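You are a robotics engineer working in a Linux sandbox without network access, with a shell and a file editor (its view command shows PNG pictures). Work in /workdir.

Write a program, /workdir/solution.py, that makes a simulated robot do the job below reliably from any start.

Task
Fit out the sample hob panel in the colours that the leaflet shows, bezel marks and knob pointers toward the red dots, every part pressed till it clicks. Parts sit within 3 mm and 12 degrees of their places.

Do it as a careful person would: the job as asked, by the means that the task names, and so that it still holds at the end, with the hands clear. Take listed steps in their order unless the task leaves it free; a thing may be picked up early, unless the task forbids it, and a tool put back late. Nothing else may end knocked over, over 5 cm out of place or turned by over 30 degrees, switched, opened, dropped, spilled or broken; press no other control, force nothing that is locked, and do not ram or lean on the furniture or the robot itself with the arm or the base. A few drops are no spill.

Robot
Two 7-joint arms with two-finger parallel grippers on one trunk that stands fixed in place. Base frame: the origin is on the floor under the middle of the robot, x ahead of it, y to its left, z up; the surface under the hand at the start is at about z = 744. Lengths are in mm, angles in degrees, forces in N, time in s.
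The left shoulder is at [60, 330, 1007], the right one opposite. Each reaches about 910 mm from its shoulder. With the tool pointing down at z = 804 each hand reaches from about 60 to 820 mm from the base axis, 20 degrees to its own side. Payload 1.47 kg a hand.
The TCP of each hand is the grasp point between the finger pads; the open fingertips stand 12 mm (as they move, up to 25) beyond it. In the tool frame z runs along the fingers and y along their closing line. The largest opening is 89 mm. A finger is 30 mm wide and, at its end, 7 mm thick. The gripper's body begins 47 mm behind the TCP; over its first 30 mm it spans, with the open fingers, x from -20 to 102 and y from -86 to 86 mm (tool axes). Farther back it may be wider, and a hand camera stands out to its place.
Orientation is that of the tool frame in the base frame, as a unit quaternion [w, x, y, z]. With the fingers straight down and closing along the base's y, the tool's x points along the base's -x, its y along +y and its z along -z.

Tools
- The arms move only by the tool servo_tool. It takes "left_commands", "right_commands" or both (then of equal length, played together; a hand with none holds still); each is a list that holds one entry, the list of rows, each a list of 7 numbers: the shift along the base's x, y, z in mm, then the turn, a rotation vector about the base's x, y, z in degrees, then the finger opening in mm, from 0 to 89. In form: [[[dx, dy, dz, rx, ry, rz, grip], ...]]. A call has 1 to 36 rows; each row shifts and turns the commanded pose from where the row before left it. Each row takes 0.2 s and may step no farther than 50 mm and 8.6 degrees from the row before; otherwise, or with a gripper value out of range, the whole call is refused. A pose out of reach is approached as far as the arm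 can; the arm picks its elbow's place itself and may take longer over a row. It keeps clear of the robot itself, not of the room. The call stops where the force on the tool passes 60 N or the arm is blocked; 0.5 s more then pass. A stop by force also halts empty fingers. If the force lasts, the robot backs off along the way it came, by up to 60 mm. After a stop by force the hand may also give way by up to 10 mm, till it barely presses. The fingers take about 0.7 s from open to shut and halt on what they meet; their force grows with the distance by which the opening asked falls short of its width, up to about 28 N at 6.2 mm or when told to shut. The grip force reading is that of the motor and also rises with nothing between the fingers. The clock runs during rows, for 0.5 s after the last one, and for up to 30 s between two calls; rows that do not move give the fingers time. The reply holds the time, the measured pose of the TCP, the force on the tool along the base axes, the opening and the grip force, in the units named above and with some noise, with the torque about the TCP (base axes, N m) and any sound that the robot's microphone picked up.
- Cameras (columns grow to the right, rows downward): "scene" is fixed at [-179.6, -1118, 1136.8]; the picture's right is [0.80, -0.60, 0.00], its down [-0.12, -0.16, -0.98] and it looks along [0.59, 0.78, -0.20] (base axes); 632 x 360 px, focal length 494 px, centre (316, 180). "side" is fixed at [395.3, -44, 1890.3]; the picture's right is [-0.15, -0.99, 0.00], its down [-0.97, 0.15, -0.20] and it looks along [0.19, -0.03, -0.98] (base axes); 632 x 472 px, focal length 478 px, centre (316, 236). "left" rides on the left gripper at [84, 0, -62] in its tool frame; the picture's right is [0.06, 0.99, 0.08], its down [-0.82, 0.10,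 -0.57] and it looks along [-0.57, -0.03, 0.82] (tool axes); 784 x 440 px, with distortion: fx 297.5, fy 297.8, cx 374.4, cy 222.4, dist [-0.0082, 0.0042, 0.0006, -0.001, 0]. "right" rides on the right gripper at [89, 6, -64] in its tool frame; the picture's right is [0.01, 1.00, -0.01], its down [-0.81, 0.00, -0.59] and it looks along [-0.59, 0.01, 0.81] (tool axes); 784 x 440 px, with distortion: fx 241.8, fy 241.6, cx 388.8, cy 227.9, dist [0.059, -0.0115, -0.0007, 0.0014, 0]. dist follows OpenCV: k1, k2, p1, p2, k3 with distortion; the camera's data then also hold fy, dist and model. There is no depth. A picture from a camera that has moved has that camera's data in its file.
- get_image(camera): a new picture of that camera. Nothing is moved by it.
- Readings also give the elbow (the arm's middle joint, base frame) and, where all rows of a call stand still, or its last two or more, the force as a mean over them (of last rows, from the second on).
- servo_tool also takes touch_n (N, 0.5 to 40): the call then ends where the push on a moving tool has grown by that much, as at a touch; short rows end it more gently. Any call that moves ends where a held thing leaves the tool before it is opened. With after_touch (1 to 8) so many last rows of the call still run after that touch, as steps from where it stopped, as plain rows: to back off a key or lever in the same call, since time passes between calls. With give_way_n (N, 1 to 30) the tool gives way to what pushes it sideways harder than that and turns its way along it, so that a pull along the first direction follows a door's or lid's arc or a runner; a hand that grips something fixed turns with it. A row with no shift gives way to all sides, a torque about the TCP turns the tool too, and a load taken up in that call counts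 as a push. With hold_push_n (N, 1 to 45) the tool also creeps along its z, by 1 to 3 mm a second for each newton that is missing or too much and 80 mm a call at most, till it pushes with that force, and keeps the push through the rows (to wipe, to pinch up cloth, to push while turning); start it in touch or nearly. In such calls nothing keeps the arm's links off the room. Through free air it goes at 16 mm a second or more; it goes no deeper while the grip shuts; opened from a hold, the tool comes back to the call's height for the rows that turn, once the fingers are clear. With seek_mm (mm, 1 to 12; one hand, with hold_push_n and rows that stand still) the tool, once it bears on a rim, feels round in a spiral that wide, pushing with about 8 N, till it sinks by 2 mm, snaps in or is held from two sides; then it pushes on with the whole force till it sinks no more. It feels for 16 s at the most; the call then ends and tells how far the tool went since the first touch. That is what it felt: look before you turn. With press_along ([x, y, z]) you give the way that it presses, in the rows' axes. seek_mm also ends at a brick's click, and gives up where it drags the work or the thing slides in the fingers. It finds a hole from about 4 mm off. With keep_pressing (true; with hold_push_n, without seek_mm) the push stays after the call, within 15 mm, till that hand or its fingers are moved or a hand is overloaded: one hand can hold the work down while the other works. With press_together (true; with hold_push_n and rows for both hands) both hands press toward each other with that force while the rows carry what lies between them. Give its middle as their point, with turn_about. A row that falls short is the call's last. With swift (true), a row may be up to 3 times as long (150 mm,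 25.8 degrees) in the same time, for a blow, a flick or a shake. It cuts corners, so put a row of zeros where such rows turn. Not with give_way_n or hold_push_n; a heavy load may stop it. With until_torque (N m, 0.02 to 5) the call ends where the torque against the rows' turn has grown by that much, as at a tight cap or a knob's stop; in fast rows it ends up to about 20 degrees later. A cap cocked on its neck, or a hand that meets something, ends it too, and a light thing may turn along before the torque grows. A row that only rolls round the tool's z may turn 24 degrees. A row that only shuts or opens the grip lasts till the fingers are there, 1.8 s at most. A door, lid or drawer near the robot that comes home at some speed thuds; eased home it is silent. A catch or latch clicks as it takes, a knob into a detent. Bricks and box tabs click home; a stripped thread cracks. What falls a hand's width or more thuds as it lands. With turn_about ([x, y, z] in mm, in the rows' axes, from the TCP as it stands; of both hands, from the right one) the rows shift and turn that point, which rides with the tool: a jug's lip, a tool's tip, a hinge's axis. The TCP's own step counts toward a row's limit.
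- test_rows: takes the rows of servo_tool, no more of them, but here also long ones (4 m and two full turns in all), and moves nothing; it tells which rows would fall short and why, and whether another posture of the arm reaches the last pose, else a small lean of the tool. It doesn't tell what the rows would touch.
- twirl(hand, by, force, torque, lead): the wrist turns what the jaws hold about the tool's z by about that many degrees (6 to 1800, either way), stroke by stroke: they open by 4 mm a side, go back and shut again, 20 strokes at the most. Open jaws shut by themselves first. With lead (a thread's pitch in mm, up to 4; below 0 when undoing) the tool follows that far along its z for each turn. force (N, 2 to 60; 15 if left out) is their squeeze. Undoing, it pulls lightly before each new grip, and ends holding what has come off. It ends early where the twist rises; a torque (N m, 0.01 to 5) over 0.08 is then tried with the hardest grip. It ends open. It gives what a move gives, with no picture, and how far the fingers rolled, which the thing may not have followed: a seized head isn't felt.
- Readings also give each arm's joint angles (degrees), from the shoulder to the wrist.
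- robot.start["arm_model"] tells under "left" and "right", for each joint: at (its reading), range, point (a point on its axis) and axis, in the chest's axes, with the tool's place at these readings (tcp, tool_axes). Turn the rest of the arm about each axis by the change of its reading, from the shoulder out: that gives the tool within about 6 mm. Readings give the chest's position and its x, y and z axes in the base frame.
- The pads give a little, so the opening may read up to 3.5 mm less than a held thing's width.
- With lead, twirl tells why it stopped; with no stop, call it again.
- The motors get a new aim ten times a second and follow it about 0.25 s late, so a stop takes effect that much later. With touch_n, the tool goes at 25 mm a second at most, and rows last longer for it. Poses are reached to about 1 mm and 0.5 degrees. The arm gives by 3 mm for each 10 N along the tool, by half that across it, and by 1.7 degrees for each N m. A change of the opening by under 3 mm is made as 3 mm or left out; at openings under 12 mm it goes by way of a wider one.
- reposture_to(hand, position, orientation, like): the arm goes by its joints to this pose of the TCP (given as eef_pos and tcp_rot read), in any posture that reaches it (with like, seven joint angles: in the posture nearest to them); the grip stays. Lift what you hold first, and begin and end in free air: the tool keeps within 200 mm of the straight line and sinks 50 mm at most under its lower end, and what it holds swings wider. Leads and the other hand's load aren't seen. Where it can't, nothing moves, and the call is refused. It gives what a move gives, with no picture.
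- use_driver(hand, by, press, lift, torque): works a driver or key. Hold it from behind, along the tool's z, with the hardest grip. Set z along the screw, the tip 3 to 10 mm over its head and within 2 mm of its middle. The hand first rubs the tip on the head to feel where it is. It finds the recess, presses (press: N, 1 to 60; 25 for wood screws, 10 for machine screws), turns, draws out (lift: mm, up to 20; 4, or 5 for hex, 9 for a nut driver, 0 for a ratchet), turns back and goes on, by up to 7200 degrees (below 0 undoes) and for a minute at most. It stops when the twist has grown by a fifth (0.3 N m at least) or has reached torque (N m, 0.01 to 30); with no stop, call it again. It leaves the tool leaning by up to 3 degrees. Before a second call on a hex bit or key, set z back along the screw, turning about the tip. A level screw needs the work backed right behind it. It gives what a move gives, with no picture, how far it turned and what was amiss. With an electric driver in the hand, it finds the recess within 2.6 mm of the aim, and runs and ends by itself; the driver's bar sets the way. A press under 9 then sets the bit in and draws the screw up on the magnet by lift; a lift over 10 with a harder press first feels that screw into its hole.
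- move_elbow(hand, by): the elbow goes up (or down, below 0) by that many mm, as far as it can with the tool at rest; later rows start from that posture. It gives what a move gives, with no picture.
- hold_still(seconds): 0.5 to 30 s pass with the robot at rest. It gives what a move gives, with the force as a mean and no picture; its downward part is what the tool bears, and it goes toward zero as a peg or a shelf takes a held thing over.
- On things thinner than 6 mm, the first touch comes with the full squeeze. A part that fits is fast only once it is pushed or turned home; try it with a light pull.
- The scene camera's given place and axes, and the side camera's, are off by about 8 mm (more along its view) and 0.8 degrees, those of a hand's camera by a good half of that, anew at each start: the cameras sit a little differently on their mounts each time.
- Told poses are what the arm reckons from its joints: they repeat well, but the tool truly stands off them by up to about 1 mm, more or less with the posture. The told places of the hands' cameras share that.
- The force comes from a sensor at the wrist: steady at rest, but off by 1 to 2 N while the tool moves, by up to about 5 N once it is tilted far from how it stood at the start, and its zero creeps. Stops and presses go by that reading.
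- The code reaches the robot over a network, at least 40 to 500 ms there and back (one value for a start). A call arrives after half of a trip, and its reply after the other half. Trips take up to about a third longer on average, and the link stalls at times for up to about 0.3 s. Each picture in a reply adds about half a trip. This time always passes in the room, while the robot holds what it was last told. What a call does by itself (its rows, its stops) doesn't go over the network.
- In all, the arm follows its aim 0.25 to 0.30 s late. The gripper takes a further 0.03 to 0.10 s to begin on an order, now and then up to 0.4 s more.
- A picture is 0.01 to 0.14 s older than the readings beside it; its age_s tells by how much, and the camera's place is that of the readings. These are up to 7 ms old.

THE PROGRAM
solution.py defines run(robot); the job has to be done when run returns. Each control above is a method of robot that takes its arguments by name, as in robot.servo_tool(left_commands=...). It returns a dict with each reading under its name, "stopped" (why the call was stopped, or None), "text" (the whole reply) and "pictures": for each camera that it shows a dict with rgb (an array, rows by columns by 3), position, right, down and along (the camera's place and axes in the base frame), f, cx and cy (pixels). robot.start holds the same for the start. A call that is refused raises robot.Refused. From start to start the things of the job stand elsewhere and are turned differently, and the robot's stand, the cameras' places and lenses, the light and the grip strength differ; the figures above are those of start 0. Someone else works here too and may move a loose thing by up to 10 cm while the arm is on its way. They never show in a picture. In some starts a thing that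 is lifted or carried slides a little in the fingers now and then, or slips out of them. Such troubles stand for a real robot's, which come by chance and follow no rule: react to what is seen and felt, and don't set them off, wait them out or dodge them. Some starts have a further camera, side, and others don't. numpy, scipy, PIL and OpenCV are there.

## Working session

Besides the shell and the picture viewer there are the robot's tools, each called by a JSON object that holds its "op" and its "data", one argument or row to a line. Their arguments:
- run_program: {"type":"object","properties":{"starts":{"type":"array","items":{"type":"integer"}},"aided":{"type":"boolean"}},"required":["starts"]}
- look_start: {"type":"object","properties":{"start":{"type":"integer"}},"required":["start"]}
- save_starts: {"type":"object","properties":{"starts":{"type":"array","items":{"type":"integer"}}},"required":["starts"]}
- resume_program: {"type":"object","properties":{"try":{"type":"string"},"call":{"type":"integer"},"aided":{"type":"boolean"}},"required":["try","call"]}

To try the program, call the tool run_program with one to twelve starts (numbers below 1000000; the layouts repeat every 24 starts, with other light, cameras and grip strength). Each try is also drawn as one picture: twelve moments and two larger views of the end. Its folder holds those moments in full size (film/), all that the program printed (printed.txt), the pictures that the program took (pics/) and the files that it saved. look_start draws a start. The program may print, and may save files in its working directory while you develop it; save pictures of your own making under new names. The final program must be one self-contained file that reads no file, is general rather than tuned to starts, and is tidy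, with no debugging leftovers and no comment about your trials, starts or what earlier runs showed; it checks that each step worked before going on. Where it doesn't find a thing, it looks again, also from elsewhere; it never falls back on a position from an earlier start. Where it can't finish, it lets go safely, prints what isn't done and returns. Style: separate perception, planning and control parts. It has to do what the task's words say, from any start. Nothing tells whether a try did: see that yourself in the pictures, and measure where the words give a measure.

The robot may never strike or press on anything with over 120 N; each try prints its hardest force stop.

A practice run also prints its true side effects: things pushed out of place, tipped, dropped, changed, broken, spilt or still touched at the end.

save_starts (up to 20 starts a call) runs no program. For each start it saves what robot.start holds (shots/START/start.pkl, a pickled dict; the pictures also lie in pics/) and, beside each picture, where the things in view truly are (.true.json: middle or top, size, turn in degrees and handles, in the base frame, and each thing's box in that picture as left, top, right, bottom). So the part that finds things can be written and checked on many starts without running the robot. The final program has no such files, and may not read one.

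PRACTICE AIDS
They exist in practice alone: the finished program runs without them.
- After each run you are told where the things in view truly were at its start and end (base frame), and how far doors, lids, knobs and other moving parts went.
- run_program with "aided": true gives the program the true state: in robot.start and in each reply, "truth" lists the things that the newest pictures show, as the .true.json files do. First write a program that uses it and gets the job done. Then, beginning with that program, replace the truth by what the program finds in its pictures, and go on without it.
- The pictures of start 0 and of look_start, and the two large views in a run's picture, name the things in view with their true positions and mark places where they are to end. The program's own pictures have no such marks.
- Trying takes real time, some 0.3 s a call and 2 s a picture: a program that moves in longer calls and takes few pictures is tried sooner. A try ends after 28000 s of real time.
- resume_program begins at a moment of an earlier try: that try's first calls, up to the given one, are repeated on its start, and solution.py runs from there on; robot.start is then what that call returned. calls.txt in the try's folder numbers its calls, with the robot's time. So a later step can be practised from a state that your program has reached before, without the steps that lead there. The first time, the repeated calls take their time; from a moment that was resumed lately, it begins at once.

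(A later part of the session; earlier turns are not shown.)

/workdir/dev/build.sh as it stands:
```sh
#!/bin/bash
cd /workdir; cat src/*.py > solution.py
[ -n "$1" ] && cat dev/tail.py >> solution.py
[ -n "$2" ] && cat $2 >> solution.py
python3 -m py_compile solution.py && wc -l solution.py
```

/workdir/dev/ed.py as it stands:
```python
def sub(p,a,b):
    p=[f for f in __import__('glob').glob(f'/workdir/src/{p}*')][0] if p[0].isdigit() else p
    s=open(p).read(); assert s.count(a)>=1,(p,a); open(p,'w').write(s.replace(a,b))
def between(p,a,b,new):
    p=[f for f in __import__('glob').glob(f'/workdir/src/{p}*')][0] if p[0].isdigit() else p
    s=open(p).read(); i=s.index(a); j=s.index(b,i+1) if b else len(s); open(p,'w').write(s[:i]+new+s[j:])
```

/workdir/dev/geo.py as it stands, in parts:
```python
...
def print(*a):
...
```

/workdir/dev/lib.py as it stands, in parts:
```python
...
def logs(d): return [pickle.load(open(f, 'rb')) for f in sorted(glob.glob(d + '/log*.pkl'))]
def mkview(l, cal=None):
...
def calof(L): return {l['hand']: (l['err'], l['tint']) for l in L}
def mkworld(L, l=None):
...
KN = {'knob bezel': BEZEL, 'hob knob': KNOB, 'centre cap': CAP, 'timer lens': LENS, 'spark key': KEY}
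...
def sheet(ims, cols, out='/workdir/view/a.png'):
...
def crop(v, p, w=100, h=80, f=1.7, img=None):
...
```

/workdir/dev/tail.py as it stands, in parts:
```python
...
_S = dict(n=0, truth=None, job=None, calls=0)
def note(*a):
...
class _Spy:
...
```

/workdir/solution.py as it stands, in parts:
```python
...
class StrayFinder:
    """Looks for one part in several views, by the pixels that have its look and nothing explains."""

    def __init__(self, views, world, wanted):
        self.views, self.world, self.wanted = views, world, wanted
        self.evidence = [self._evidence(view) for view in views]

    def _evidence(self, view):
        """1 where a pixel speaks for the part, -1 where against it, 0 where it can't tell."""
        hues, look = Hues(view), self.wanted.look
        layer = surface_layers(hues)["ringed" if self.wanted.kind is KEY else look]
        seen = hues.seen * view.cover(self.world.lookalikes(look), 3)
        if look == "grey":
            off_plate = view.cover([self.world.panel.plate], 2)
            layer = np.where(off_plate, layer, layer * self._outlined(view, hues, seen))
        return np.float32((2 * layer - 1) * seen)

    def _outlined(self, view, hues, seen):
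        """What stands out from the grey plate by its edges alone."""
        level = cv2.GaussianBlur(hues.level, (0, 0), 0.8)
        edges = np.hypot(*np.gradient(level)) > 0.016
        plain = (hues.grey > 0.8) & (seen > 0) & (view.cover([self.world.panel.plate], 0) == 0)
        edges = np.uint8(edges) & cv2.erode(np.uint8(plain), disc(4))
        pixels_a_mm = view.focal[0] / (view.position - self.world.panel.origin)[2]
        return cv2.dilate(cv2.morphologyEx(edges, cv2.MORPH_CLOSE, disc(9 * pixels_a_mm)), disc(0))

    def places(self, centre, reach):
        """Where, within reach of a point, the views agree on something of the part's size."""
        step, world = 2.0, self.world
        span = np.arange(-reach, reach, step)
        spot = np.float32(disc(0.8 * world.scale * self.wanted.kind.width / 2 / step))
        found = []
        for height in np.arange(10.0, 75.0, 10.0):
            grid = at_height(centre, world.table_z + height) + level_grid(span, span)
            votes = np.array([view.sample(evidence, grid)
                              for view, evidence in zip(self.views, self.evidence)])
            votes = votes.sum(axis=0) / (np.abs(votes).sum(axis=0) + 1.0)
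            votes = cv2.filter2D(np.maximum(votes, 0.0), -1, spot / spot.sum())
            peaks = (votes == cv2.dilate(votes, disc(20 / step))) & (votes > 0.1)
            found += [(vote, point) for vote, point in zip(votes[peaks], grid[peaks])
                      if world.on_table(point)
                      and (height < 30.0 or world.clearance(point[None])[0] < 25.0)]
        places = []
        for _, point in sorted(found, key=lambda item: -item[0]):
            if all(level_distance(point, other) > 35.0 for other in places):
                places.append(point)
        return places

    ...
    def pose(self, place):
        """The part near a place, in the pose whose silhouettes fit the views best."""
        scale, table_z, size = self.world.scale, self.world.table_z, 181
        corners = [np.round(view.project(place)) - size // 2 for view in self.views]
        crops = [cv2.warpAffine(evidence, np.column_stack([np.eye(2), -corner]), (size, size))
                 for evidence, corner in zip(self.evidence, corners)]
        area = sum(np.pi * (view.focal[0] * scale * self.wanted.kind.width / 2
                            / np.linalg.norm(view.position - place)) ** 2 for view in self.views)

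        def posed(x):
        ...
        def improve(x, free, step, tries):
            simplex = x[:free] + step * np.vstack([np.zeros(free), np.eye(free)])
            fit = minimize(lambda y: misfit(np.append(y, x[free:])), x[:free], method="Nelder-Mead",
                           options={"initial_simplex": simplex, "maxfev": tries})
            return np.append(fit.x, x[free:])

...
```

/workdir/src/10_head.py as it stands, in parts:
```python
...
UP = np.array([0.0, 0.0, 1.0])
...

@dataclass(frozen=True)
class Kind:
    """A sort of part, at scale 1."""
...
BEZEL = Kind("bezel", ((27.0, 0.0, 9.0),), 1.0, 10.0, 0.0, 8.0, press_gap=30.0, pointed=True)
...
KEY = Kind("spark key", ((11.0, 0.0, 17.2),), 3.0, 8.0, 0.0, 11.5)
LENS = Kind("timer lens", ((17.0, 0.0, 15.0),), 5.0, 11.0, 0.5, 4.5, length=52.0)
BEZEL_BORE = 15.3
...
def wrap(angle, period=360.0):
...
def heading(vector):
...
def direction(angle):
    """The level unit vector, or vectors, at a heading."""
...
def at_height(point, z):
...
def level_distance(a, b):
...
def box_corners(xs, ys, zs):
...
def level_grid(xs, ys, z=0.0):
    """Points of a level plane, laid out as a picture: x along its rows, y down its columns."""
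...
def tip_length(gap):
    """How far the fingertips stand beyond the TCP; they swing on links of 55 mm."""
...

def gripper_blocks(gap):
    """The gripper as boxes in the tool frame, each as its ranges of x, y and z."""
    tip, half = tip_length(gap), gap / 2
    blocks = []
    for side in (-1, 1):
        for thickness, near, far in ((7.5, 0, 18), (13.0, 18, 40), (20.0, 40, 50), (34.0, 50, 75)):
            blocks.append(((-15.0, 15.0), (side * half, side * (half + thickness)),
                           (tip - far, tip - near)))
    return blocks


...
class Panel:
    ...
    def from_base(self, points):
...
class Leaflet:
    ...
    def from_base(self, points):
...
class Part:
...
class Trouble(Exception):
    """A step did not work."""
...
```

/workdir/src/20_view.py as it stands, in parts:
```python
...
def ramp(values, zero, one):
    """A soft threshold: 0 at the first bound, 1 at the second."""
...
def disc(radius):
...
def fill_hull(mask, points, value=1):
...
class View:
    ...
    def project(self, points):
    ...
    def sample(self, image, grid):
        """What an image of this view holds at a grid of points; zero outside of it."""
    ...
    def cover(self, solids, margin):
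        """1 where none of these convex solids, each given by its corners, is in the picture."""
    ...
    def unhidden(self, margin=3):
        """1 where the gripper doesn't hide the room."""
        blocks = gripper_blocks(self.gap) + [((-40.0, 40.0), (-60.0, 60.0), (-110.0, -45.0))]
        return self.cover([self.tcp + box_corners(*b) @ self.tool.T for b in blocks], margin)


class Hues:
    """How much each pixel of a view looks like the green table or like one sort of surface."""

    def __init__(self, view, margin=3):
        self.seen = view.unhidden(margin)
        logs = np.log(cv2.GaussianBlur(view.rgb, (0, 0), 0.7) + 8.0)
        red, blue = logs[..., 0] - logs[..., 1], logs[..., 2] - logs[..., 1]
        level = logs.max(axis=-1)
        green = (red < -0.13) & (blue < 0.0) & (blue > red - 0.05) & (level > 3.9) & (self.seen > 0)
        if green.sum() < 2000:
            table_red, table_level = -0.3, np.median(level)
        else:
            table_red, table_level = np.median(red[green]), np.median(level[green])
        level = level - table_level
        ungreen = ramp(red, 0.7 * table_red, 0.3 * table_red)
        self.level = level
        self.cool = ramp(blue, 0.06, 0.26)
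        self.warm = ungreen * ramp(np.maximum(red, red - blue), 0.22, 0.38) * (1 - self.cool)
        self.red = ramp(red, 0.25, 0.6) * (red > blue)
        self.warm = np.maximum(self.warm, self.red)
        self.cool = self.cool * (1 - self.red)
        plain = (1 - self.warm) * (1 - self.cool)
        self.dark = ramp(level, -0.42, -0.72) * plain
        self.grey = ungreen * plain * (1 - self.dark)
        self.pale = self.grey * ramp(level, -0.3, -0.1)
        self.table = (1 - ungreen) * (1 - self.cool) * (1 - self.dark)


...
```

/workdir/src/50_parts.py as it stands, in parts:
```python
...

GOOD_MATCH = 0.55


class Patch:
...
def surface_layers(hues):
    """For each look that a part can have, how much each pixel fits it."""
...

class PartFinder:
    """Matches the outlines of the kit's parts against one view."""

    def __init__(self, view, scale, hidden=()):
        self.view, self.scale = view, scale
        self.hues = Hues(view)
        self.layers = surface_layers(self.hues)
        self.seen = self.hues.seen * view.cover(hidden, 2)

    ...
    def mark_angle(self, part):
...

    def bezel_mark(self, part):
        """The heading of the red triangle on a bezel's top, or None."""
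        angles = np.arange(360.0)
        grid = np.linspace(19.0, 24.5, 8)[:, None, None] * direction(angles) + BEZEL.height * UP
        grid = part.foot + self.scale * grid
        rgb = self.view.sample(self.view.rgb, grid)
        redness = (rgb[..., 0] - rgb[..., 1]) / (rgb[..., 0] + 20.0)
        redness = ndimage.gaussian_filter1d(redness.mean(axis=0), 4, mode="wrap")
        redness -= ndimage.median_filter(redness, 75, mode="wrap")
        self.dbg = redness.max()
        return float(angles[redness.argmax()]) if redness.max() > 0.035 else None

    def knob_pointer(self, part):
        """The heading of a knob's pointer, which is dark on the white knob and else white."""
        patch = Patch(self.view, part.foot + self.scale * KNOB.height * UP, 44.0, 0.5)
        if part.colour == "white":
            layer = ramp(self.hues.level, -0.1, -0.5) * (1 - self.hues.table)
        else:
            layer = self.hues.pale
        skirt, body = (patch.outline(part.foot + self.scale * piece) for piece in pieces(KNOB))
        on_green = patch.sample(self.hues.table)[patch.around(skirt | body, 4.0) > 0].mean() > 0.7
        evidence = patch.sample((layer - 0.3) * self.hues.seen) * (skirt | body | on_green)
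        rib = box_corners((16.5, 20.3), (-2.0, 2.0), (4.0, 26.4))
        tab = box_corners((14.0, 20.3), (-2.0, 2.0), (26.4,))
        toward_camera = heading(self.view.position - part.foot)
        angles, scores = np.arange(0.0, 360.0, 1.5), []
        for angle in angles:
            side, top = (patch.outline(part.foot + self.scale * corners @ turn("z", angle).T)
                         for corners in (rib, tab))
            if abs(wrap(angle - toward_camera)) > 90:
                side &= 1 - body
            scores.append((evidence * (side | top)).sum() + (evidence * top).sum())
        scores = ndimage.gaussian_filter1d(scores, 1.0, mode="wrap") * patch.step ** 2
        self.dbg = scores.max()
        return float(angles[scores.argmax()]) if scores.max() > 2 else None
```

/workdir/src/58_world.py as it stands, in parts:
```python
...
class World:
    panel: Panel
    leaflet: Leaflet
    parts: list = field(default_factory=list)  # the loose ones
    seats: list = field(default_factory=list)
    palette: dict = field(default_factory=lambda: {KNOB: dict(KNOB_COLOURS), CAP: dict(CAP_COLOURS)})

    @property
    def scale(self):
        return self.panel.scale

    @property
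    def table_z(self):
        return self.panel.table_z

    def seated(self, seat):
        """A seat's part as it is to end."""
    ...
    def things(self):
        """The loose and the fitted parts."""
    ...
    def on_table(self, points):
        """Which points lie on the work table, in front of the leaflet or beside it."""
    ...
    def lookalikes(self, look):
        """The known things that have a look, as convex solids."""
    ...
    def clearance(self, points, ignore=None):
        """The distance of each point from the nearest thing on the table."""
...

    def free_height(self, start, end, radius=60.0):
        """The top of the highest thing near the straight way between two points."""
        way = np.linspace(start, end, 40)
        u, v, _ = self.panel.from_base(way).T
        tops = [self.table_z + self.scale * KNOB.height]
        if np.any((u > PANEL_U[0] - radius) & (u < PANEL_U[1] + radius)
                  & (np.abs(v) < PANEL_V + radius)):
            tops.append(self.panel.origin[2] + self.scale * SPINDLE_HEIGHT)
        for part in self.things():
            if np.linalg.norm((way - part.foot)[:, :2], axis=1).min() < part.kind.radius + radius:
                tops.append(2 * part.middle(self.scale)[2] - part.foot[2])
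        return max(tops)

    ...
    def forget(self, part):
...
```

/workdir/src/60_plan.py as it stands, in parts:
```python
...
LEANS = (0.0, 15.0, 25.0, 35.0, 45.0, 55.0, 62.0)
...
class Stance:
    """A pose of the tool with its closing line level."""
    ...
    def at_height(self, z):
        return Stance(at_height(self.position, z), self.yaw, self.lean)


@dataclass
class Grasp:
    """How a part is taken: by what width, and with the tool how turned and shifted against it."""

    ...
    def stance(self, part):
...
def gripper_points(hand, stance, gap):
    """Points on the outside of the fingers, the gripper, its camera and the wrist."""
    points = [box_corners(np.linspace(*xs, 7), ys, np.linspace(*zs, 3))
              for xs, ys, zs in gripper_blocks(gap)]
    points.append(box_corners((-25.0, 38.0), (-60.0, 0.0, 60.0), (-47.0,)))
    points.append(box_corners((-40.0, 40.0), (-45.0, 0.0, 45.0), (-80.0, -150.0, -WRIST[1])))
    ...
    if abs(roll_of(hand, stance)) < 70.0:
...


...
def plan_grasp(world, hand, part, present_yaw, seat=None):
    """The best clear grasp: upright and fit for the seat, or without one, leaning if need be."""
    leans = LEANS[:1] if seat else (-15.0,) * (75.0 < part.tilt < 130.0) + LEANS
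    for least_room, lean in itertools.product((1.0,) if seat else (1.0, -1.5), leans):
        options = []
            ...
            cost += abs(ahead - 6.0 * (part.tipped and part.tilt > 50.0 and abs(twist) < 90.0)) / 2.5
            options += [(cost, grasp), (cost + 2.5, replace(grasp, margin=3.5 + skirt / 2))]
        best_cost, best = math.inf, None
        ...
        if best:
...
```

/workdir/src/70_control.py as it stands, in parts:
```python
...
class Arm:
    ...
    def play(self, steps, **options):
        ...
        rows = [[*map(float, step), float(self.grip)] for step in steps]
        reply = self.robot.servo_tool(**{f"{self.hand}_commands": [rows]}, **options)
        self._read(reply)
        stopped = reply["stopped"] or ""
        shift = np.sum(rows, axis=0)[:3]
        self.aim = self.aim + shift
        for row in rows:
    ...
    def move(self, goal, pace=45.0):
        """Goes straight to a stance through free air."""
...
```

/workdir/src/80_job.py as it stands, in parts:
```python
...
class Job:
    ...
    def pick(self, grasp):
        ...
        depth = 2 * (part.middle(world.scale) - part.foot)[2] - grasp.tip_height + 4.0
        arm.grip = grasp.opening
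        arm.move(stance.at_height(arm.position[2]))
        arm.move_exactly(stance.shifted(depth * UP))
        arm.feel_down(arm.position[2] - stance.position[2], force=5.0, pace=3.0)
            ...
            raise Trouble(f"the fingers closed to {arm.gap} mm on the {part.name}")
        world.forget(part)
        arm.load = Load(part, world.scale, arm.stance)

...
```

```bash
cd /workdir
cat > /tmp/e.py <<'E'
exec(open('/workdir/dev/ed.py').read())
between('10', 'def gripper_blocks', '@dataclass\nclass Panel', '''def finger_points(gap, columns=2, depths=(0.0, 72.0)):
    """For each finger, a wedge, points on its faces in the tool frame, at depths from its tip."""
    x, depth, outer = box_corners(np.linspace(-15.0, 15.0, columns), depths, (0.0, 1.0)).T
    y = gap / 2 + outer * (7.2 + 0.4 * depth)
    return [np.column_stack([x, side * y, tip_length(gap) - depth]) for side in (-1.0, 1.0)]


''')
between('20', '        blocks = gripper_blocks', '\n\nclass Hues', '''        solids = finger_points(self.gap) + [box_corners((-40, 40), (-60, 60), (-110, -45))]
        return self.cover([self.tcp + corners @ self.tool.T for corners in solids], margin)
''')
between('60', '    points = [box_corners(np.linspace(*xs', '    points.append(box_corners((-25', '''    points = finger_points(gap, 7, (0, 4, 8, 12, 17, 23, 30, 40, 50, 60, 72))
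''')
sub('60', '''    leans = LEANS[:1] if seat else (-15.0,) * (75.0 < part.tilt < 130.0) + LEANS
''', '''    leans = LEANS[:1] if seat else (-15.0, *LEANS) if 75.0 < part.tilt < 130.0 else LEANS
''')
sub('60', '''            options += [(cost, grasp)''', '''            cost += 6.0 * sum(stance.is_like(other) for other in world.failed_grasps)
            options += [(cost, grasp)''')
sub('60', '''        return Stance(at_height(self.position, z), self.yaw, self.lean)
''', '''        return Stance(at_height(self.position, z), self.yaw, self.lean)

    def is_like(self, other):
        return (level_distance(self.position, other.position) < 12.0
                and abs(wrap(self.yaw - other.yaw, 180.0)) < 15.0)
''')
sub('58', '''    seats: list = field(default_factory=list)
''', '''    seats: list = field(default_factory=list)
    failed_grasps: list = field(default_factory=list)
''')
sub('80', '''        arm.grip = grasp.opening
        arm.move(stance.at_height(arm.position[2]))
''', '''        world.failed_grasps.append(stance)
        arm.grip = grasp.opening
        arm.move(stance.at_height(arm.position[2]))
''')
sub('80', '''        world.forget(part)
        arm.load = Load''', '''        world.failed_grasps.pop()
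        world.forget(part)
        arm.load = Load''')
sub('70', '''        reply = self.robot.servo_tool(**{f"{self.hand}_commands": [rows]}, **options)
''', '''        try:
            reply = self.robot.servo_tool(**{f"{self.hand}_commands": [rows]}, **options)
        except self.robot.Refused as refusal:
            raise Trouble(f"a move was refused: {refusal}") from refusal
''')
between('50', '    def bezel_mark', '    def knob_pointer', '''    def bezel_mark(self, part):
        """The heading of the red triangle on a bezel's top, or None."""
        redness = bezel_redness(self.view, replace(part, angle=0.0), self.scale)
        return float(redness.argmax()) if redness.max() > MARK_REDNESS else None

''')
sub('50', '''        self.dbg = scores.max()
''', '')
sub('50', '''GOOD_MATCH = 0.55
''', '''GOOD_MATCH = 0.55
MARK_REDNESS = 0.035
''')
sub('50', '''class PartFinder:''', '''def top_circles(part, scale, radii):
    """Points on a part's top, a degree apart on circles round its axis."""
    circles = np.reshape(radii, (-1, 1, 1)) * direction(np.arange(360.0))
    return part.middle(scale) + scale * (circles + part.kind.height / 2 * UP) @ part.axes.T


def bezel_redness(view, part, scale):
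    """For each degree round a bezel's top, how much redder it is than its surroundings."""
    rgb = view.sample(view.rgb, top_circles(part, scale, np.linspace(19.0, 24.5, 8)))
    redness = (rgb[..., 0] - rgb[..., 1]) / (rgb[..., 0] + 20.0)
    redness = ndimage.gaussian_filter1d(redness.mean(axis=0), 4, mode="wrap")
    return redness - ndimage.median_filter(redness, 75, mode="wrap")


class PartFinder:''')
E
python3 /tmp/e.py
cat > src/55_stray.py <<'E'
# ---- A part that was dropped, and may lie anywhere and on any side --------------------


class StrayFinder:
    """Looks for one part in several views, by the pixels that have its look and nothing explains."""

    CROP = 181  # pixels across the piece of each view in which a pose is fitted

    def __init__(self, views, world, wanted):
        self.views, self.world, self.wanted = views, world, wanted
        self.hues = [Hues(view) for view in views]
        self.evidence = [self._evidence(view, hues) for view, hues in zip(views, self.hues)]

    def _evidence(self, view, hues):
        """1 where a pixel speaks for the part, -1 where against it, 0 where it can't tell."""
        look = self.wanted.look
        layer = surface_layers(hues)["ringed" if self.wanted.kind is KEY else look]
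        seen = hues.seen * view.cover(self.world.lookalikes(look), 3)
        if look == "grey":
            off_plate = view.cover([self.world.panel.plate], 2)
            layer = np.where(off_plate, layer, layer * self._outlined(view, hues, seen))
        return np.float32((2 * layer - 1) * seen)

    def _outlined(self, view, hues, seen):
        """What stands out from the grey plate by its edges alone."""
        level = cv2.GaussianBlur(hues.level, (0, 0), 0.8)
        edges = np.hypot(*np.gradient(level)) > 0.016
        plain = (hues.grey > 0.8) & (seen > 0) & (view.cover([self.world.panel.plate], 0) == 0)
        edges = np.uint8(edges) & cv2.erode(np.uint8(plain), disc(4))
        pixels_a_mm = view.focal[0] / (view.position - self.world.panel.origin)[2]
        return cv2.morphologyEx(edges, cv2.MORPH_CLOSE, disc(9 * pixels_a_mm))

    def places(self, centre, reach):
        """Where, within reach of a point, the views agree on something of the part's size."""
        step, world = 2.0, self.world
        span = np.arange(-reach, reach, step)
        spot = np.float32(disc(0.8 * world.scale * self.wanted.kind.width / 2 / step))
        found = []
        for height in np.arange(10.0, 75.0, 10.0):
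            grid = at_height(centre, world.table_z + height) + level_grid(span, span)
            votes = np.array([view.sample(evidence, grid)
                              for view, evidence in zip(self.views, self.evidence)])
            votes = votes.sum(axis=0) / (np.abs(votes).sum(axis=0) + 1.0)
            votes = cv2.filter2D(np.maximum(votes, 0.0), -1, spot / spot.sum())
            peaks = (votes == cv2.dilate(votes, disc(20 / step))) & (votes > 0.1)
            found += [(vote, point) for vote, point in zip(votes[peaks], grid[peaks])
                      if world.on_table(point)
                      and (height < 30.0 or world.clearance(point[None])[0] < 25.0)]
        places = []
        for _, point in sorted(found, key=lambda item: -item[0]):
            if all(level_distance(point, other) > 35.0 for other in places):
                places.append(point)
        return places

    def _silhouette(self, view, corner, part):
        mask = np.zeros((self.CROP, self.CROP), np.uint8)
        middle, shape = part.middle(self.world.scale), part.shape(self.world.scale)
        if part.kind is BEZEL:
            # Its mirror-like wall can't be told from the table, so only one face counts.
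            face = np.split(shape[0], 2)[int(part.axes[:, 2] @ (view.position - middle) > 0)] + middle
            bore = face + (face.mean(axis=0) - face) * (1 - BEZEL_BORE / BEZEL.radius)
            fill_hull(mask, view.project(face) - corner)
            fill_hull(mask, view.project(bore) - corner, 0)
        else:
            for piece in view.project(middle + shape):
                fill_hull(mask, piece - corner)
        return mask

    def _print_on_top(self, part):
        """How much speaks for a bezel's mark or the key's ring being on this end of it."""
        scale, total = self.world.scale, 0.0
        for view, hues in zip(self.views, self.hues):
            ray = view.position - part.middle(scale)
            if part.kind is BEZEL:
                sign = bezel_redness(view, part, scale).max() / MARK_REDNESS
            else:
                sign = view.sample(hues.warm, top_circles(part, scale, range(1, 10))).mean() / 0.12
            total += (min(sign, 2.0) - 1.0) * ramp(part.axes[:, 2] @ ray / np.linalg.norm(ray), 0.1, 0.6)
        return total

    def _settled(self, part):
        """The part turned end for end if its print says so, and laid flat if it nearly is."""
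        scale, table_z = self.world.scale, self.world.table_z
        ends = [part, replace(part, tilt=part.tilt + 180.0)]
        if part.kind in (BEZEL, KEY):
            part = max(ends, key=self._print_on_top)
        elif part.kind is LENS:
            part = max(ends, key=lambda end: end.axes[2, 2])
        middle, axes = part.middle(scale), part.axes
        tilt = math.degrees(math.acos(np.clip(axes[2, 2], -1.0, 1.0)))
        if abs(wrap(tilt, 180.0)) < 12.0:
            part = replace(part, angle=heading(axes[:, 0]), tilt=180.0 * (tilt > 90.0), spin=0.0)
        else:
            part = replace(part, angle=heading(axes[:, 2]), tilt=tilt,
                           spin=heading(axes[2] * [-1.0, 1.0, 0.0]))
        foot = middle + part.shape(scale)[..., 2].min() * UP
        return replace(part, foot=at_height(foot, table_z) if foot[2] < table_z + 6.0 else foot)

    def pose(self, place):
        """The part near a place, in the pose whose silhouettes fit the views best."""
        world, size, is_round = self.world, self.CROP, not self.wanted.kind.length
        corners = [np.round(view.project(place)) - size // 2 for view in self.views]
        crops = np.array([cv2.warpAffine(evidence, np.column_stack([np.eye(2), -corner]), (size, size))
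                          for evidence, corner in zip(self.evidence, corners)])
        area = sum(np.pi * (view.focal[0] * world.scale * self.wanted.kind.width / 2
                            / np.linalg.norm(view.position - place)) ** 2 for view in self.views)

        def posed(x):
            part = replace(self.wanted, angle=4 * x[3], tilt=4 * x[4], spin=4 * x[5])
            part.foot = place + x[:3] + part.shape(world.scale)[..., 2].min() * UP
            return part

        def silhouettes(part):
            return [self._silhouette(view, corner, part) for view, corner in zip(self.views, corners)]

        def misfit(x):
            part = posed(x)
            sunk = max(world.table_z - 1.0 - part.foot[2], 0.0)
            return 0.02 * sunk - (crops * silhouettes(part)).sum() / area

        def improve(x, free, step, tries):
            simplex = x[:free] + step * np.vstack([np.zeros(free), np.eye(free)])
            fit = minimize(lambda y: misfit(np.append(y, x[free:])), x[:free], method="Nelder-Mead",
                           options={"initial_simplex": simplex, "maxfev": tries})
            return np.append(fit.x, x[free:])

        fits = []
        for tilt in (10, 60, 95, 135, 170):
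            seeds = itertools.product(range(0, 360, 45), (tilt,), (0,) if is_round else (0, 90))
            rough = [improve(np.array([0, 0, 0, *seed]) / 4, 3, 5.0, 30) for seed in seeds]
            finer = [improve(x, 6 - is_round, 4.0, 150) for x in sorted(rough, key=misfit)[:2]]
            fits.append(improve(min(finer, key=misfit), 6 - is_round, 1.5, 150))
        part = posed(min(fits, key=lambda x: misfit(x) + 0.01 * max(world.gap_under(posed(x)), 2.0)))
        inside = np.array(silhouettes(part)) > 0
        around = ndimage.binary_dilation(inside, disc(6)[None]) & ~inside
        fill, spill = (np.maximum(crops[mask], 0).sum() / (np.abs(crops[mask]).sum() + 0.1 * area)
                       for mask in (inside, around))
        return self._settled(replace(part, score=float(fill - spill)))


E
cat > /tmp/e.py <<'E'
exec(open('/workdir/dev/ed.py').read())
sub('58', '''    def free_height(''', '''    def gap_under(self, part):
        """How far a part is from resting on the table or on anything else."""
        points = part.middle(self.scale) + np.vstack(part.shape(self.scale))
        return min(part.foot[2] - self.table_z, self.clearance(points, part).min())

    def free_height(''')
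E
python3 /tmp/e.py
cat > dev/chaos.py <<'E'

# DEV CHAOS: lets go of the load on purpose, to practise the recovery
import random as _rd
_CH = dict(rng=None, left=None, count={}, max=1, p=0.6)
_pick = Job.pick
def _pick2(s, grasp):
    _pick(s, grasp)
    if _CH['rng'] is None: _CH['rng'] = _rd.Random(int(s.world.panel.origin[0]) + _SEED)
    n = s.arm.load.part.name; lim = _CH['max'] * (2 if n == 'bezel' else 1); _CH['left'] = None
    if _CH['count'].get(n, 0) < lim and not s.part.tilt and s.part.foot[2] < s.world.table_z + 1:
        import sys
        if sys._getframe(1).f_code.co_name == 'advance':
            _CH['count'][n] = _CH['count'].get(n, 0) + 1
            if _CH['rng'].random() < _CH['p']:
                seat = sys._getframe(1).f_locals['seat']; goal = s.world.seated(seat).foot
                _CH['goal'] = goal; _CH['left'] = _CH['rng'].uniform(*_RANGE)
Job.pick = _pick2
_ga = _Spy.__getattr__
def _ga2(s, name):
    call = _ga(s, name)
    def servo(**kw):
        job = _S['job']; arm = job.arm
        key = arm and f'{arm.hand}_commands'
        if _CH['left'] is not None and arm.load and key in kw and len(kw) == 1:
            rows = [list(r) for r in kw[key][0]]; p = arm.aim.copy()
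            for k, r in enumerate(rows):
                p = p + r[:3]
                if level_distance(p, _CH['goal']) < _CH['left']:
                    _CH['left'] = None; note('CHAOS drop', arm.load.part.name, job.world.panel.from_base(p))
                    rows = rows[:k + 3]
                    for q in rows[k:]: q[6] = min(arm.gap + 14, 89)
                    call(**{key: [rows]})
                    rep = call(**{key: [[[0, 0, 20, 0, 0, 0, rows[-1][6]], [0, 0, 0, 0, 0, 0, 0]]]})
                    return dict(rep, stopped='the held thing left the tool')
        return call(**kw)
    return servo if name == 'servo_tool' else call
_Spy.__getattr__ = _ga2
_SEED = 1; _RANGE = (5, 130)
E
dev/build.sh dev dev/chaos.py
cat > dev/t7.py <<'E'
# stray finder vs truth: t7.py RUNPREFIX... ; picture of evidence for the listed cases with PIC=run:last,...
exec(open('/workdir/dev/lib.py').read())
KK = {k.name: k for k in KN.values()}
pics = os.environ.get('PIC', '').split(','); ims = []
for d in sorted(sum((glob.glob(f'/workdir/runs/{a}*') for a in sys.argv[1:]), [])):
    fs = sorted(glob.glob(d + '/stray*.pkl'))
    if not fs: continue
    L = logs(d); cal = calof(L); run = os.path.basename(d).replace('_start', '_')
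    for f in fs:
        s = pickle.load(open(f, 'rb')); ls = L[s['first'] - 1:s['last']]
        tag = f"{run}:{s['last']}"
        if not ls or (pics[0] and tag not in pics): continue
        w = mkworld(L, ls[-1]); w.parts = [Part(**dict(p, kind=KK[p['kind']])) for p in s['parts']]
        views = [mkview(l, cal) for l in ls]; wanted = Part(KK[s['kind']], np.zeros(3), s['colour'])
        A = sum(np.eye(3) - np.outer(v.axes[:, 2], v.axes[:, 2]) for v in views)
        mid = np.mean([v.tcp for v in views], axis=0)
        truth = {tuple(t['centre']): t for l in ls for t in l['truth'] or [] if KN.get(t['name']) is wanted.kind}
        truth = [t for t in truth.values() if not any(p.kind is wanted.kind and np.linalg.norm(p.middle(w.scale) - t['centre']) < 7 for p in w.things())]
        t = min(truth, key=lambda t: level_distance(t['centre'], mid), default=None)
        t0 = time.time(); F = StrayFinder(views, w, wanted)
        close = len(views) <= 3 and views[0].position[2] - w.table_z < 215
        tt = t and (t['centre'], 'yaw', t['yaw'], 'tilt', t['tilt'], 'uvw', w.panel.from_base(t['centre']).round().astype(int).tolist())
        p = None
        if close:
            pl = F.places(np.array(t['centre']) if t and level_distance(t['centre'], mid) < 70 else mid, 50.0)
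            p = pl and F.pose(pl[0])
            print(tag, wanted.name, 'TRUE', *(tt or ()), '| POSE', *((('err', t and (p.middle(w.scale) - t['centre']).round(1), 'ang', round(p.angle), 'tilt', round(p.tilt), 'score', round(p.score, 2))) if p else ()), f'{time.time() - t0:.1f}s')
        else:
            pl = F.places(w.panel.middle, 680.0)
            print(tag, wanted.name, 'far', len(views), 'dist', [t and round(level_distance(x, t['centre'])) for x in pl[:5]], len(pl))
        if pics[0]:
            c = np.array(t['centre']) if t else pl[0]
            for v in views[:3]:
                im = v.rgb.copy()
                if p:
                    for piece in v.project(p.middle(w.scale) + p.shape(w.scale)):
                        for q in piece[::2 if len(piece) > 8 else 1]: cv2.circle(im, tuple(np.round(q).astype(int)), 0, (255, 0, 255))
                ims.append(crop(v, c, 80, 70, 1.6, im))
            ims += [crop(v, c, 80, 70, 1.6, np.dstack([128 + 120 * e] * 3)) for v, e in zip(views[:3], F.evidence)]
if ims: sheet(ims, 6)
E
python3 dev/t7.py 012
```

```text
2273 solution.py
012_3:33 black knob far 3 dist [11, 433, 387, 461, 403] 5
012_3:36 black knob TRUE [448.0, -190.0, 750.0] yaw 72.0 tilt 0 uvw [382, -151, -8] | POSE err [-0.3  0.2 -1.4] ang 147 tilt 0 score 0.82 1.3s
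012_5:30 bezel far 3 dist [2, 298, 266, 573] 4
012_5:33 bezel TRUE [646.0, 124.0, 738.0] yaw 53.0 tilt 0 uvw [36, 83, -17] | POSE err [-0.   0.6 -1. ] ang 140 tilt 0 score 0.75 1.7s
```

```bash
cd /workdir && cat > /tmp/e.py <<'E'
exec(open('/workdir/dev/ed.py').read())
sub('55', '''        return replace(part, foot=at_height(foot, table_z) if foot[2] < table_z + 6.0 else foot)
''', '''        part.foot = at_height(foot, table_z) if foot[2] < table_z + 6.0 else foot
        if part.kind.pointed and not part.tilt:
            marks = [PartFinder(view, scale).mark_angle(part) for view in self.views]
            part.angle = heading(sum((direction(mark) for mark in marks if mark is not None), UP))
        return part
''')
E
python3 /tmp/e.py; python3 dev/t7.py 012; dev/build.sh dev dev/chaos.py
```

```text
012_3:33 black knob far 3 dist [11, 433, 387, 461, 403] 5
012_3:36 black knob TRUE [448.0, -190.0, 750.0] yaw 72.0 tilt 0 uvw [382, -151, -8] | POSE err [-0.3  0.2 -1.4] ang 162 tilt 0 score 0.82 1.5s
012_5:30 bezel far 3 dist [2, 298, 266, 573] 4
012_5:33 bezel TRUE [646.0, 124.0, 738.0] yaw 53.0 tilt 0 uvw [36, 83, -17] | POSE err [-0.   0.6 -1. ] ang 143 tilt 0 score 0.75 1.9s
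2277 solution.py
```

{"op": "run_program", "data": {
  "starts": [5,8,9,10],
  "aided": true
}}

```text
start 5: the program ran to its end; ended at 1629 s after 933 calls; force stops 0; side effects: none; picture: runs/013_start5/film.png
truly, at the start (base frame, mm): knob bezel middle [646.0, 124.0, 738.0], turned 53.0 degrees; knob bezel middle [526.0, 425.0, 738.0], turned 77.0 degrees; knob bezel middle [534.0, 307.0, 738.0], turned 88.0 degrees; knob bezel middle [455.0, 46.0, 738.0], turned -11.0 degrees; hob knob middle [622.0, -401.0, 747.0], turned -149.0 degrees; hob knob middle [735.0, -1.0, 747.0], turned 176.0 degrees; hob knob middle [834.0, -277.0, 747.0], turned 167.0 degrees; hob knob middle [418.0, -343.0, 747.0], turned -160.0 degrees; centre cap middle [548.0, 225.0, 739.0], turned 21.0 degrees; centre cap middle [647.0, 338.0, 739.0], turned 113.0 degrees; centre cap middle [777.0, -99.0, 739.0], turned -84.0 degrees; centre cap middle [506.0, -65.0, 739.0], turned 69.0 degrees; timer lens middle [663.0, 52.0, 741.0], turned 61.0 degrees; spark key middle [689.0, -260.0, 742.0], turned 29.0 degrees
truly, at the end (base frame, mm): knob bezel middle [572.0, 11.0, 760.0], turned -86.0 degrees; knob bezel middle [566.0, 82.0, 760.0], turned -86.0 degrees; knob bezel middle [559.0, 153.0, 760.0], turned -86.0 degrees; knob bezel middle [579.0, -60.0, 760.0], turned -85.0 degrees; hob knob middle [559.0, 153.0, 778.0], turned -89.0 degrees; hob knob middle [566.0, 82.0, 778.0], turned -86.0 degrees; hob knob middle [572.0, 11.0, 778.0], turned -85.0 degrees; hob knob middle [579.0, -60.0, 778.0], turned -85.0 degrees; centre cap middle [559.0, 153.0, 790.0], turned 91.0 degrees; centre cap middle [566.0, 82.0, 790.0], turned 56.0 degrees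; centre cap middle [572.0, 11.0, 790.0], turned -65.0 degrees; centre cap middle [579.0, -60.0, 790.0], turned -37.0 degrees; timer lens middle [585.0, -130.0, 764.0], turned -85.0 degrees; spark key middle [590.0, -183.0, 765.0], turned 63.0 degrees
Trying again: the bezel has slipped out of the fingers.
Trying again: the black knob has slipped out of the fingers.
Trying again: the purple knob has slipped out of the fingers.
Trying again: the left hand gets no hold on the purple knob.
Trying again: the white cap has slipped out of the fingers.
Trying again: the orange cap has slipped out of the fingers.
Trying again: the yellow cap has slipped out of the fingers.
Trying again: the blue cap has slipped out of the fingers.
Trying again: the spark key has slipped out of the fingers.
Trying again: the timer lens has slipped out of the fingers.
All parts have clicked home.
panel (array([559.4, 152.9, 754.8]), np.float64(-84.7), np.float64(1.014))

start 8: the program ran to its end; ended at 1588 s after 857 calls; force stops 0; side effects: hob bezel3 was dropped, not set down; picture: runs/013_start8/film.png
truly, at the start (base frame, mm): knob bezel middle [729.0, -62.0, 739.0], turned -162.0 degrees; knob bezel middle [734.0, 198.0, 739.0], turned 81.0 degrees; knob bezel middle [735.0, 292.0, 739.0], turned -87.0 degrees; knob bezel middle [702.0, 384.0, 739.0], turned -9.0 degrees; hob knob middle [828.0, -316.0, 748.0], turned 134.0 degrees; hob knob middle [573.0, -513.0, 748.0], turned -99.0 degrees; hob knob middle [668.0, -380.0, 748.0], turned -177.0 degrees; hob knob middle [725.0, -298.0, 748.0], turned 131.0 degrees; centre cap middle [694.0, -481.0, 740.0], turned -167.0 degrees; centre cap middle [697.0, 51.0, 740.0], turned 170.0 degrees; centre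 cap middle [572.0, 445.0, 740.0], turned -170.0 degrees; centre cap middle [624.0, 304.0, 740.0], turned 120.0 degrees; timer lens middle [655.0, 252.0, 742.0], turned 26.0 degrees; spark key middle [472.0, 92.0, 743.0], turned -45.0 degrees
truly, at the end (base frame, mm): knob bezel middle [645.0, -41.0, 762.0], turned -82.0 degrees; knob bezel middle [735.0, 198.0, 739.0], turned 81.0 degrees; knob bezel middle [622.0, 104.0, 762.0], turned -79.0 degrees; knob bezel middle [701.0, 213.0, 745.0], turned -57.0 degrees; hob knob middle [622.0, 104.0, 781.0], turned -80.0 degrees; hob knob middle [573.0, -513.0, 748.0], turned -99.0 degrees; hob knob middle [645.0, -41.0, 781.0], turned -80.0 degrees; hob knob middle [725.0, -298.0, 748.0], turned 131.0 degrees; centre cap middle [622.0, 104.0, 793.0], turned -153.0 degrees; centre cap middle [697.0, 51.0, 740.0], turned 170.0 degrees; centre cap middle [645.0, -41.0, 793.0], turned -115.0 degrees; centre cap middle [624.0, 304.0, 740.0], turned 120.0 degrees; timer lens middle [669.0, -186.0, 766.0], turned 99.0 degrees; spark key middle [678.0, -240.0, 768.0], turned -134.0 degrees
Trying again: the bezel is not between the fingers.
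Trying again: the bezel has slipped out of the fingers.
Trying again: the fingers met something by the bezel.
Trying again: the bezel has slipped out of the fingers.
Trying again: the bezel shows no mark.
Trying again: the fingers met something by the bezel.
Trying again: the bezel shows no mark.
Trying again: the bezel shows no mark.
Trying again: the bezel shows no mark.
Trying again: the bezel shows no mark.
Trying again: the bezel shows no mark.
Trying again: the bezel shows no mark.
Trying again: the bezel shows no mark.
Trying again: the bezel shows no mark.
Trying again: the bezel shows no mark.
Trying again: the black knob has slipped out of the fingers.
Trying again: the right hand gets no hold on the black knob.
Trying again: the spark key has slipped out of the fingers.
Trying again: the timer lens has slipped out of the fingers.
Not done: bezel at place 2, bezel at place 4, white knob at place 2, purple knob at place 4, blue cap at place 2, orange cap at place 4.
panel (array([621.5, 103.5, 757.8]), np.float64(-80.8), np.float64(1.047))

start 9: the program ran to its end; ended at 1602 s after 857 calls; force stops 0; side effects: none; picture: runs/013_start9/film.png
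truly, at the start (base frame, mm): knob bezel middle [409.0, 77.0, 747.0], turned 88.0 degrees; knob bezel middle [477.0, 184.0, 747.0], turned -78.0 degrees; knob bezel middle [745.0, 427.0, 747.0], turned -8.0 degrees; knob bezel middle [452.0, 324.0, 747.0], turned 97.0 degrees; hob knob middle [482.0, -238.0, 756.0], turned -175.0 degrees; hob knob middle [468.0, 3.0, 756.0], turned 97.0 degrees; hob knob middle [684.0, -218.0, 756.0], turned 18.0 degrees; hob knob middle [393.0, -99.0, 756.0], turned 5.0 degrees; centre cap middle [667.0, 77.0, 749.0], turned 56.0 degrees; centre cap middle [671.0, 357.0, 749.0], turned 139.0 degrees; centre cap middle [562.0, 367.0, 749.0], turned 158.0 degrees; centre cap middle [622.0, 434.0, 749.0], turned -178.0 degrees; timer lens middle [763.0, -246.0, 750.0], turned -114.0 degrees; spark key middle [552.0, -298.0, 751.0], turned -136.0 degrees
truly, at the end (base frame, mm): knob bezel middle [569.0, 28.0, 771.0], turned -90.0 degrees; knob bezel middle [567.0, 103.0, 771.0], turned -89.0 degrees; knob bezel middle [564.0, 178.0, 771.0], turned -90.0 degrees; knob bezel middle [562.0, 252.0, 771.0], turned -90.0 degrees; hob knob middle [562.0, 252.0, 790.0], turned -89.0 degrees; hob knob middle [564.0, 178.0, 790.0], turned -89.0 degrees; hob knob middle [567.0, 103.0, 790.0], turned -87.0 degrees; hob knob middle [569.0, 28.0, 790.0], turned -87.0 degrees; centre cap middle [562.0, 252.0, 802.0], turned 43.0 degrees; centre cap middle [564.0, 178.0, 802.0], turned 109.0 degrees; centre cap middle [567.0, 103.0, 802.0], turned 154.0 degrees; centre cap middle [569.0, 28.0, 802.0], turned 179.0 degrees; timer lens middle [702.0, -102.0, 750.0], turned -146.0 degrees; spark key middle [574.0, -101.0, 777.0], turned 92.0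 degrees; crank gear middle [653.0, -925.0, 769.0], turned -18.0 degrees
Trying again: the bezel has slipped out of the fingers.
Trying again: the bezel is not where it was.
Trying again: the bezel has slipped out of the fingers.
Trying again: the black knob has slipped out of the fingers.
Trying again: the right hand gets no hold on the black knob.
Trying again: the blue cap has slipped out of the fingers.
Trying again: the spark key has slipped out of the fingers.
Trying again: the timer lens has slipped out of the fingers.
Not done: timer lens.
panel (array([562.1, 250.8, 766.7]), np.float64(-87.9), np.float64(1.061))

start 10: the program ran to its end; ended at 1538 s after 764 calls; force stops 0; side effects: none; picture: runs/013_start10/film.png
truly, at the start (base frame, mm): knob bezel middle [476.0, 77.0, 752.0], turned -13.0 degrees; knob bezel middle [843.0, 188.0, 752.0], turned -27.0 degrees; knob bezel middle [547.0, 191.0, 752.0], turned 106.0 degrees; knob bezel middle [787.0, 106.0, 752.0], turned 180.0 degrees; hob knob middle [649.0, -210.0, 760.0], turned 144.0 degrees; hob knob middle [406.0, -266.0, 760.0], turned -164.0 degrees; hob knob middle [687.0, -317.0, 760.0], turned -74.0 degrees; hob knob middle [584.0, -401.0, 760.0], turned -148.0 degrees; centre cap middle [763.0, -39.0, 753.0], turned -117.0 degrees; centre cap middle [622.0, -130.0, 753.0], turned 73.0 degrees; centre cap middle [456.0, -50.0, 753.0], turned -171.0 degrees; centre cap middle [745.0, -139.0, 753.0], turned -13.0 degrees; timer lens middle [680.0, -6.0, 755.0], turned 41.0 degrees; spark key middle [631.0, -65.0, 756.0], turned 13.0 degrees
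truly, at the end (base frame, mm): knob bezel middle [569.0, -18.0, 773.0], turned -96.0 degrees; knob bezel middle [563.0, -86.0, 773.0], turned -96.0 degrees; knob bezel middle [575.0, 50.0, 773.0], turned -93.0 degrees; knob bezel middle [558.0, -155.0, 773.0], turned -92.0 degrees; hob knob middle [575.0, 50.0, 791.0], turned -94.0 degrees; hob knob middle [569.0, -18.0, 791.0], turned -95.0 degrees; hob knob middle [563.0, -86.0, 791.0], turned -95.0 degrees; hob knob middle [558.0, -155.0, 791.0], turned -95.0 degrees; centre cap middle [575.0, 50.0, 803.0], turned -113.0 degrees; centre cap middle [587.0, -55.0, 775.0], turned -120.0 degrees; centre cap middle [563.0, -86.0, 803.0], turned 140.0 degrees; centre cap middle [558.0, -155.0, 803.0], turned -32.0 degrees; timer lens middle [552.0, -223.0, 777.0], turned 85.0 degrees; spark key middle [548.0, -274.0, 778.0], turned -95.0 degrees
Trying again: the bezel has slipped out of the fingers.
Trying again: the black knob has slipped out of the fingers.
Trying again: the blue cap has slipped out of the fingers.
Trying again: the blue cap can't be gripped.
Trying again: the white cap has slipped out of the fingers.
Trying again: the orange cap has slipped out of the fingers.
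Trying again: the blue cap can't be gripped.
Trying again: the blue cap can't be gripped.
Trying again: the blue cap can't be gripped.
Trying again: the blue cap can't be gripped.
Trying again: the spark key has slipped out of the fingers.
Trying again: the timer lens has slipped out of the fingers.
Not done: blue cap at place 2.
panel (array([574.7,  50.7, 769.7]), np.float64(-94.7), np.float64(0.98))
```

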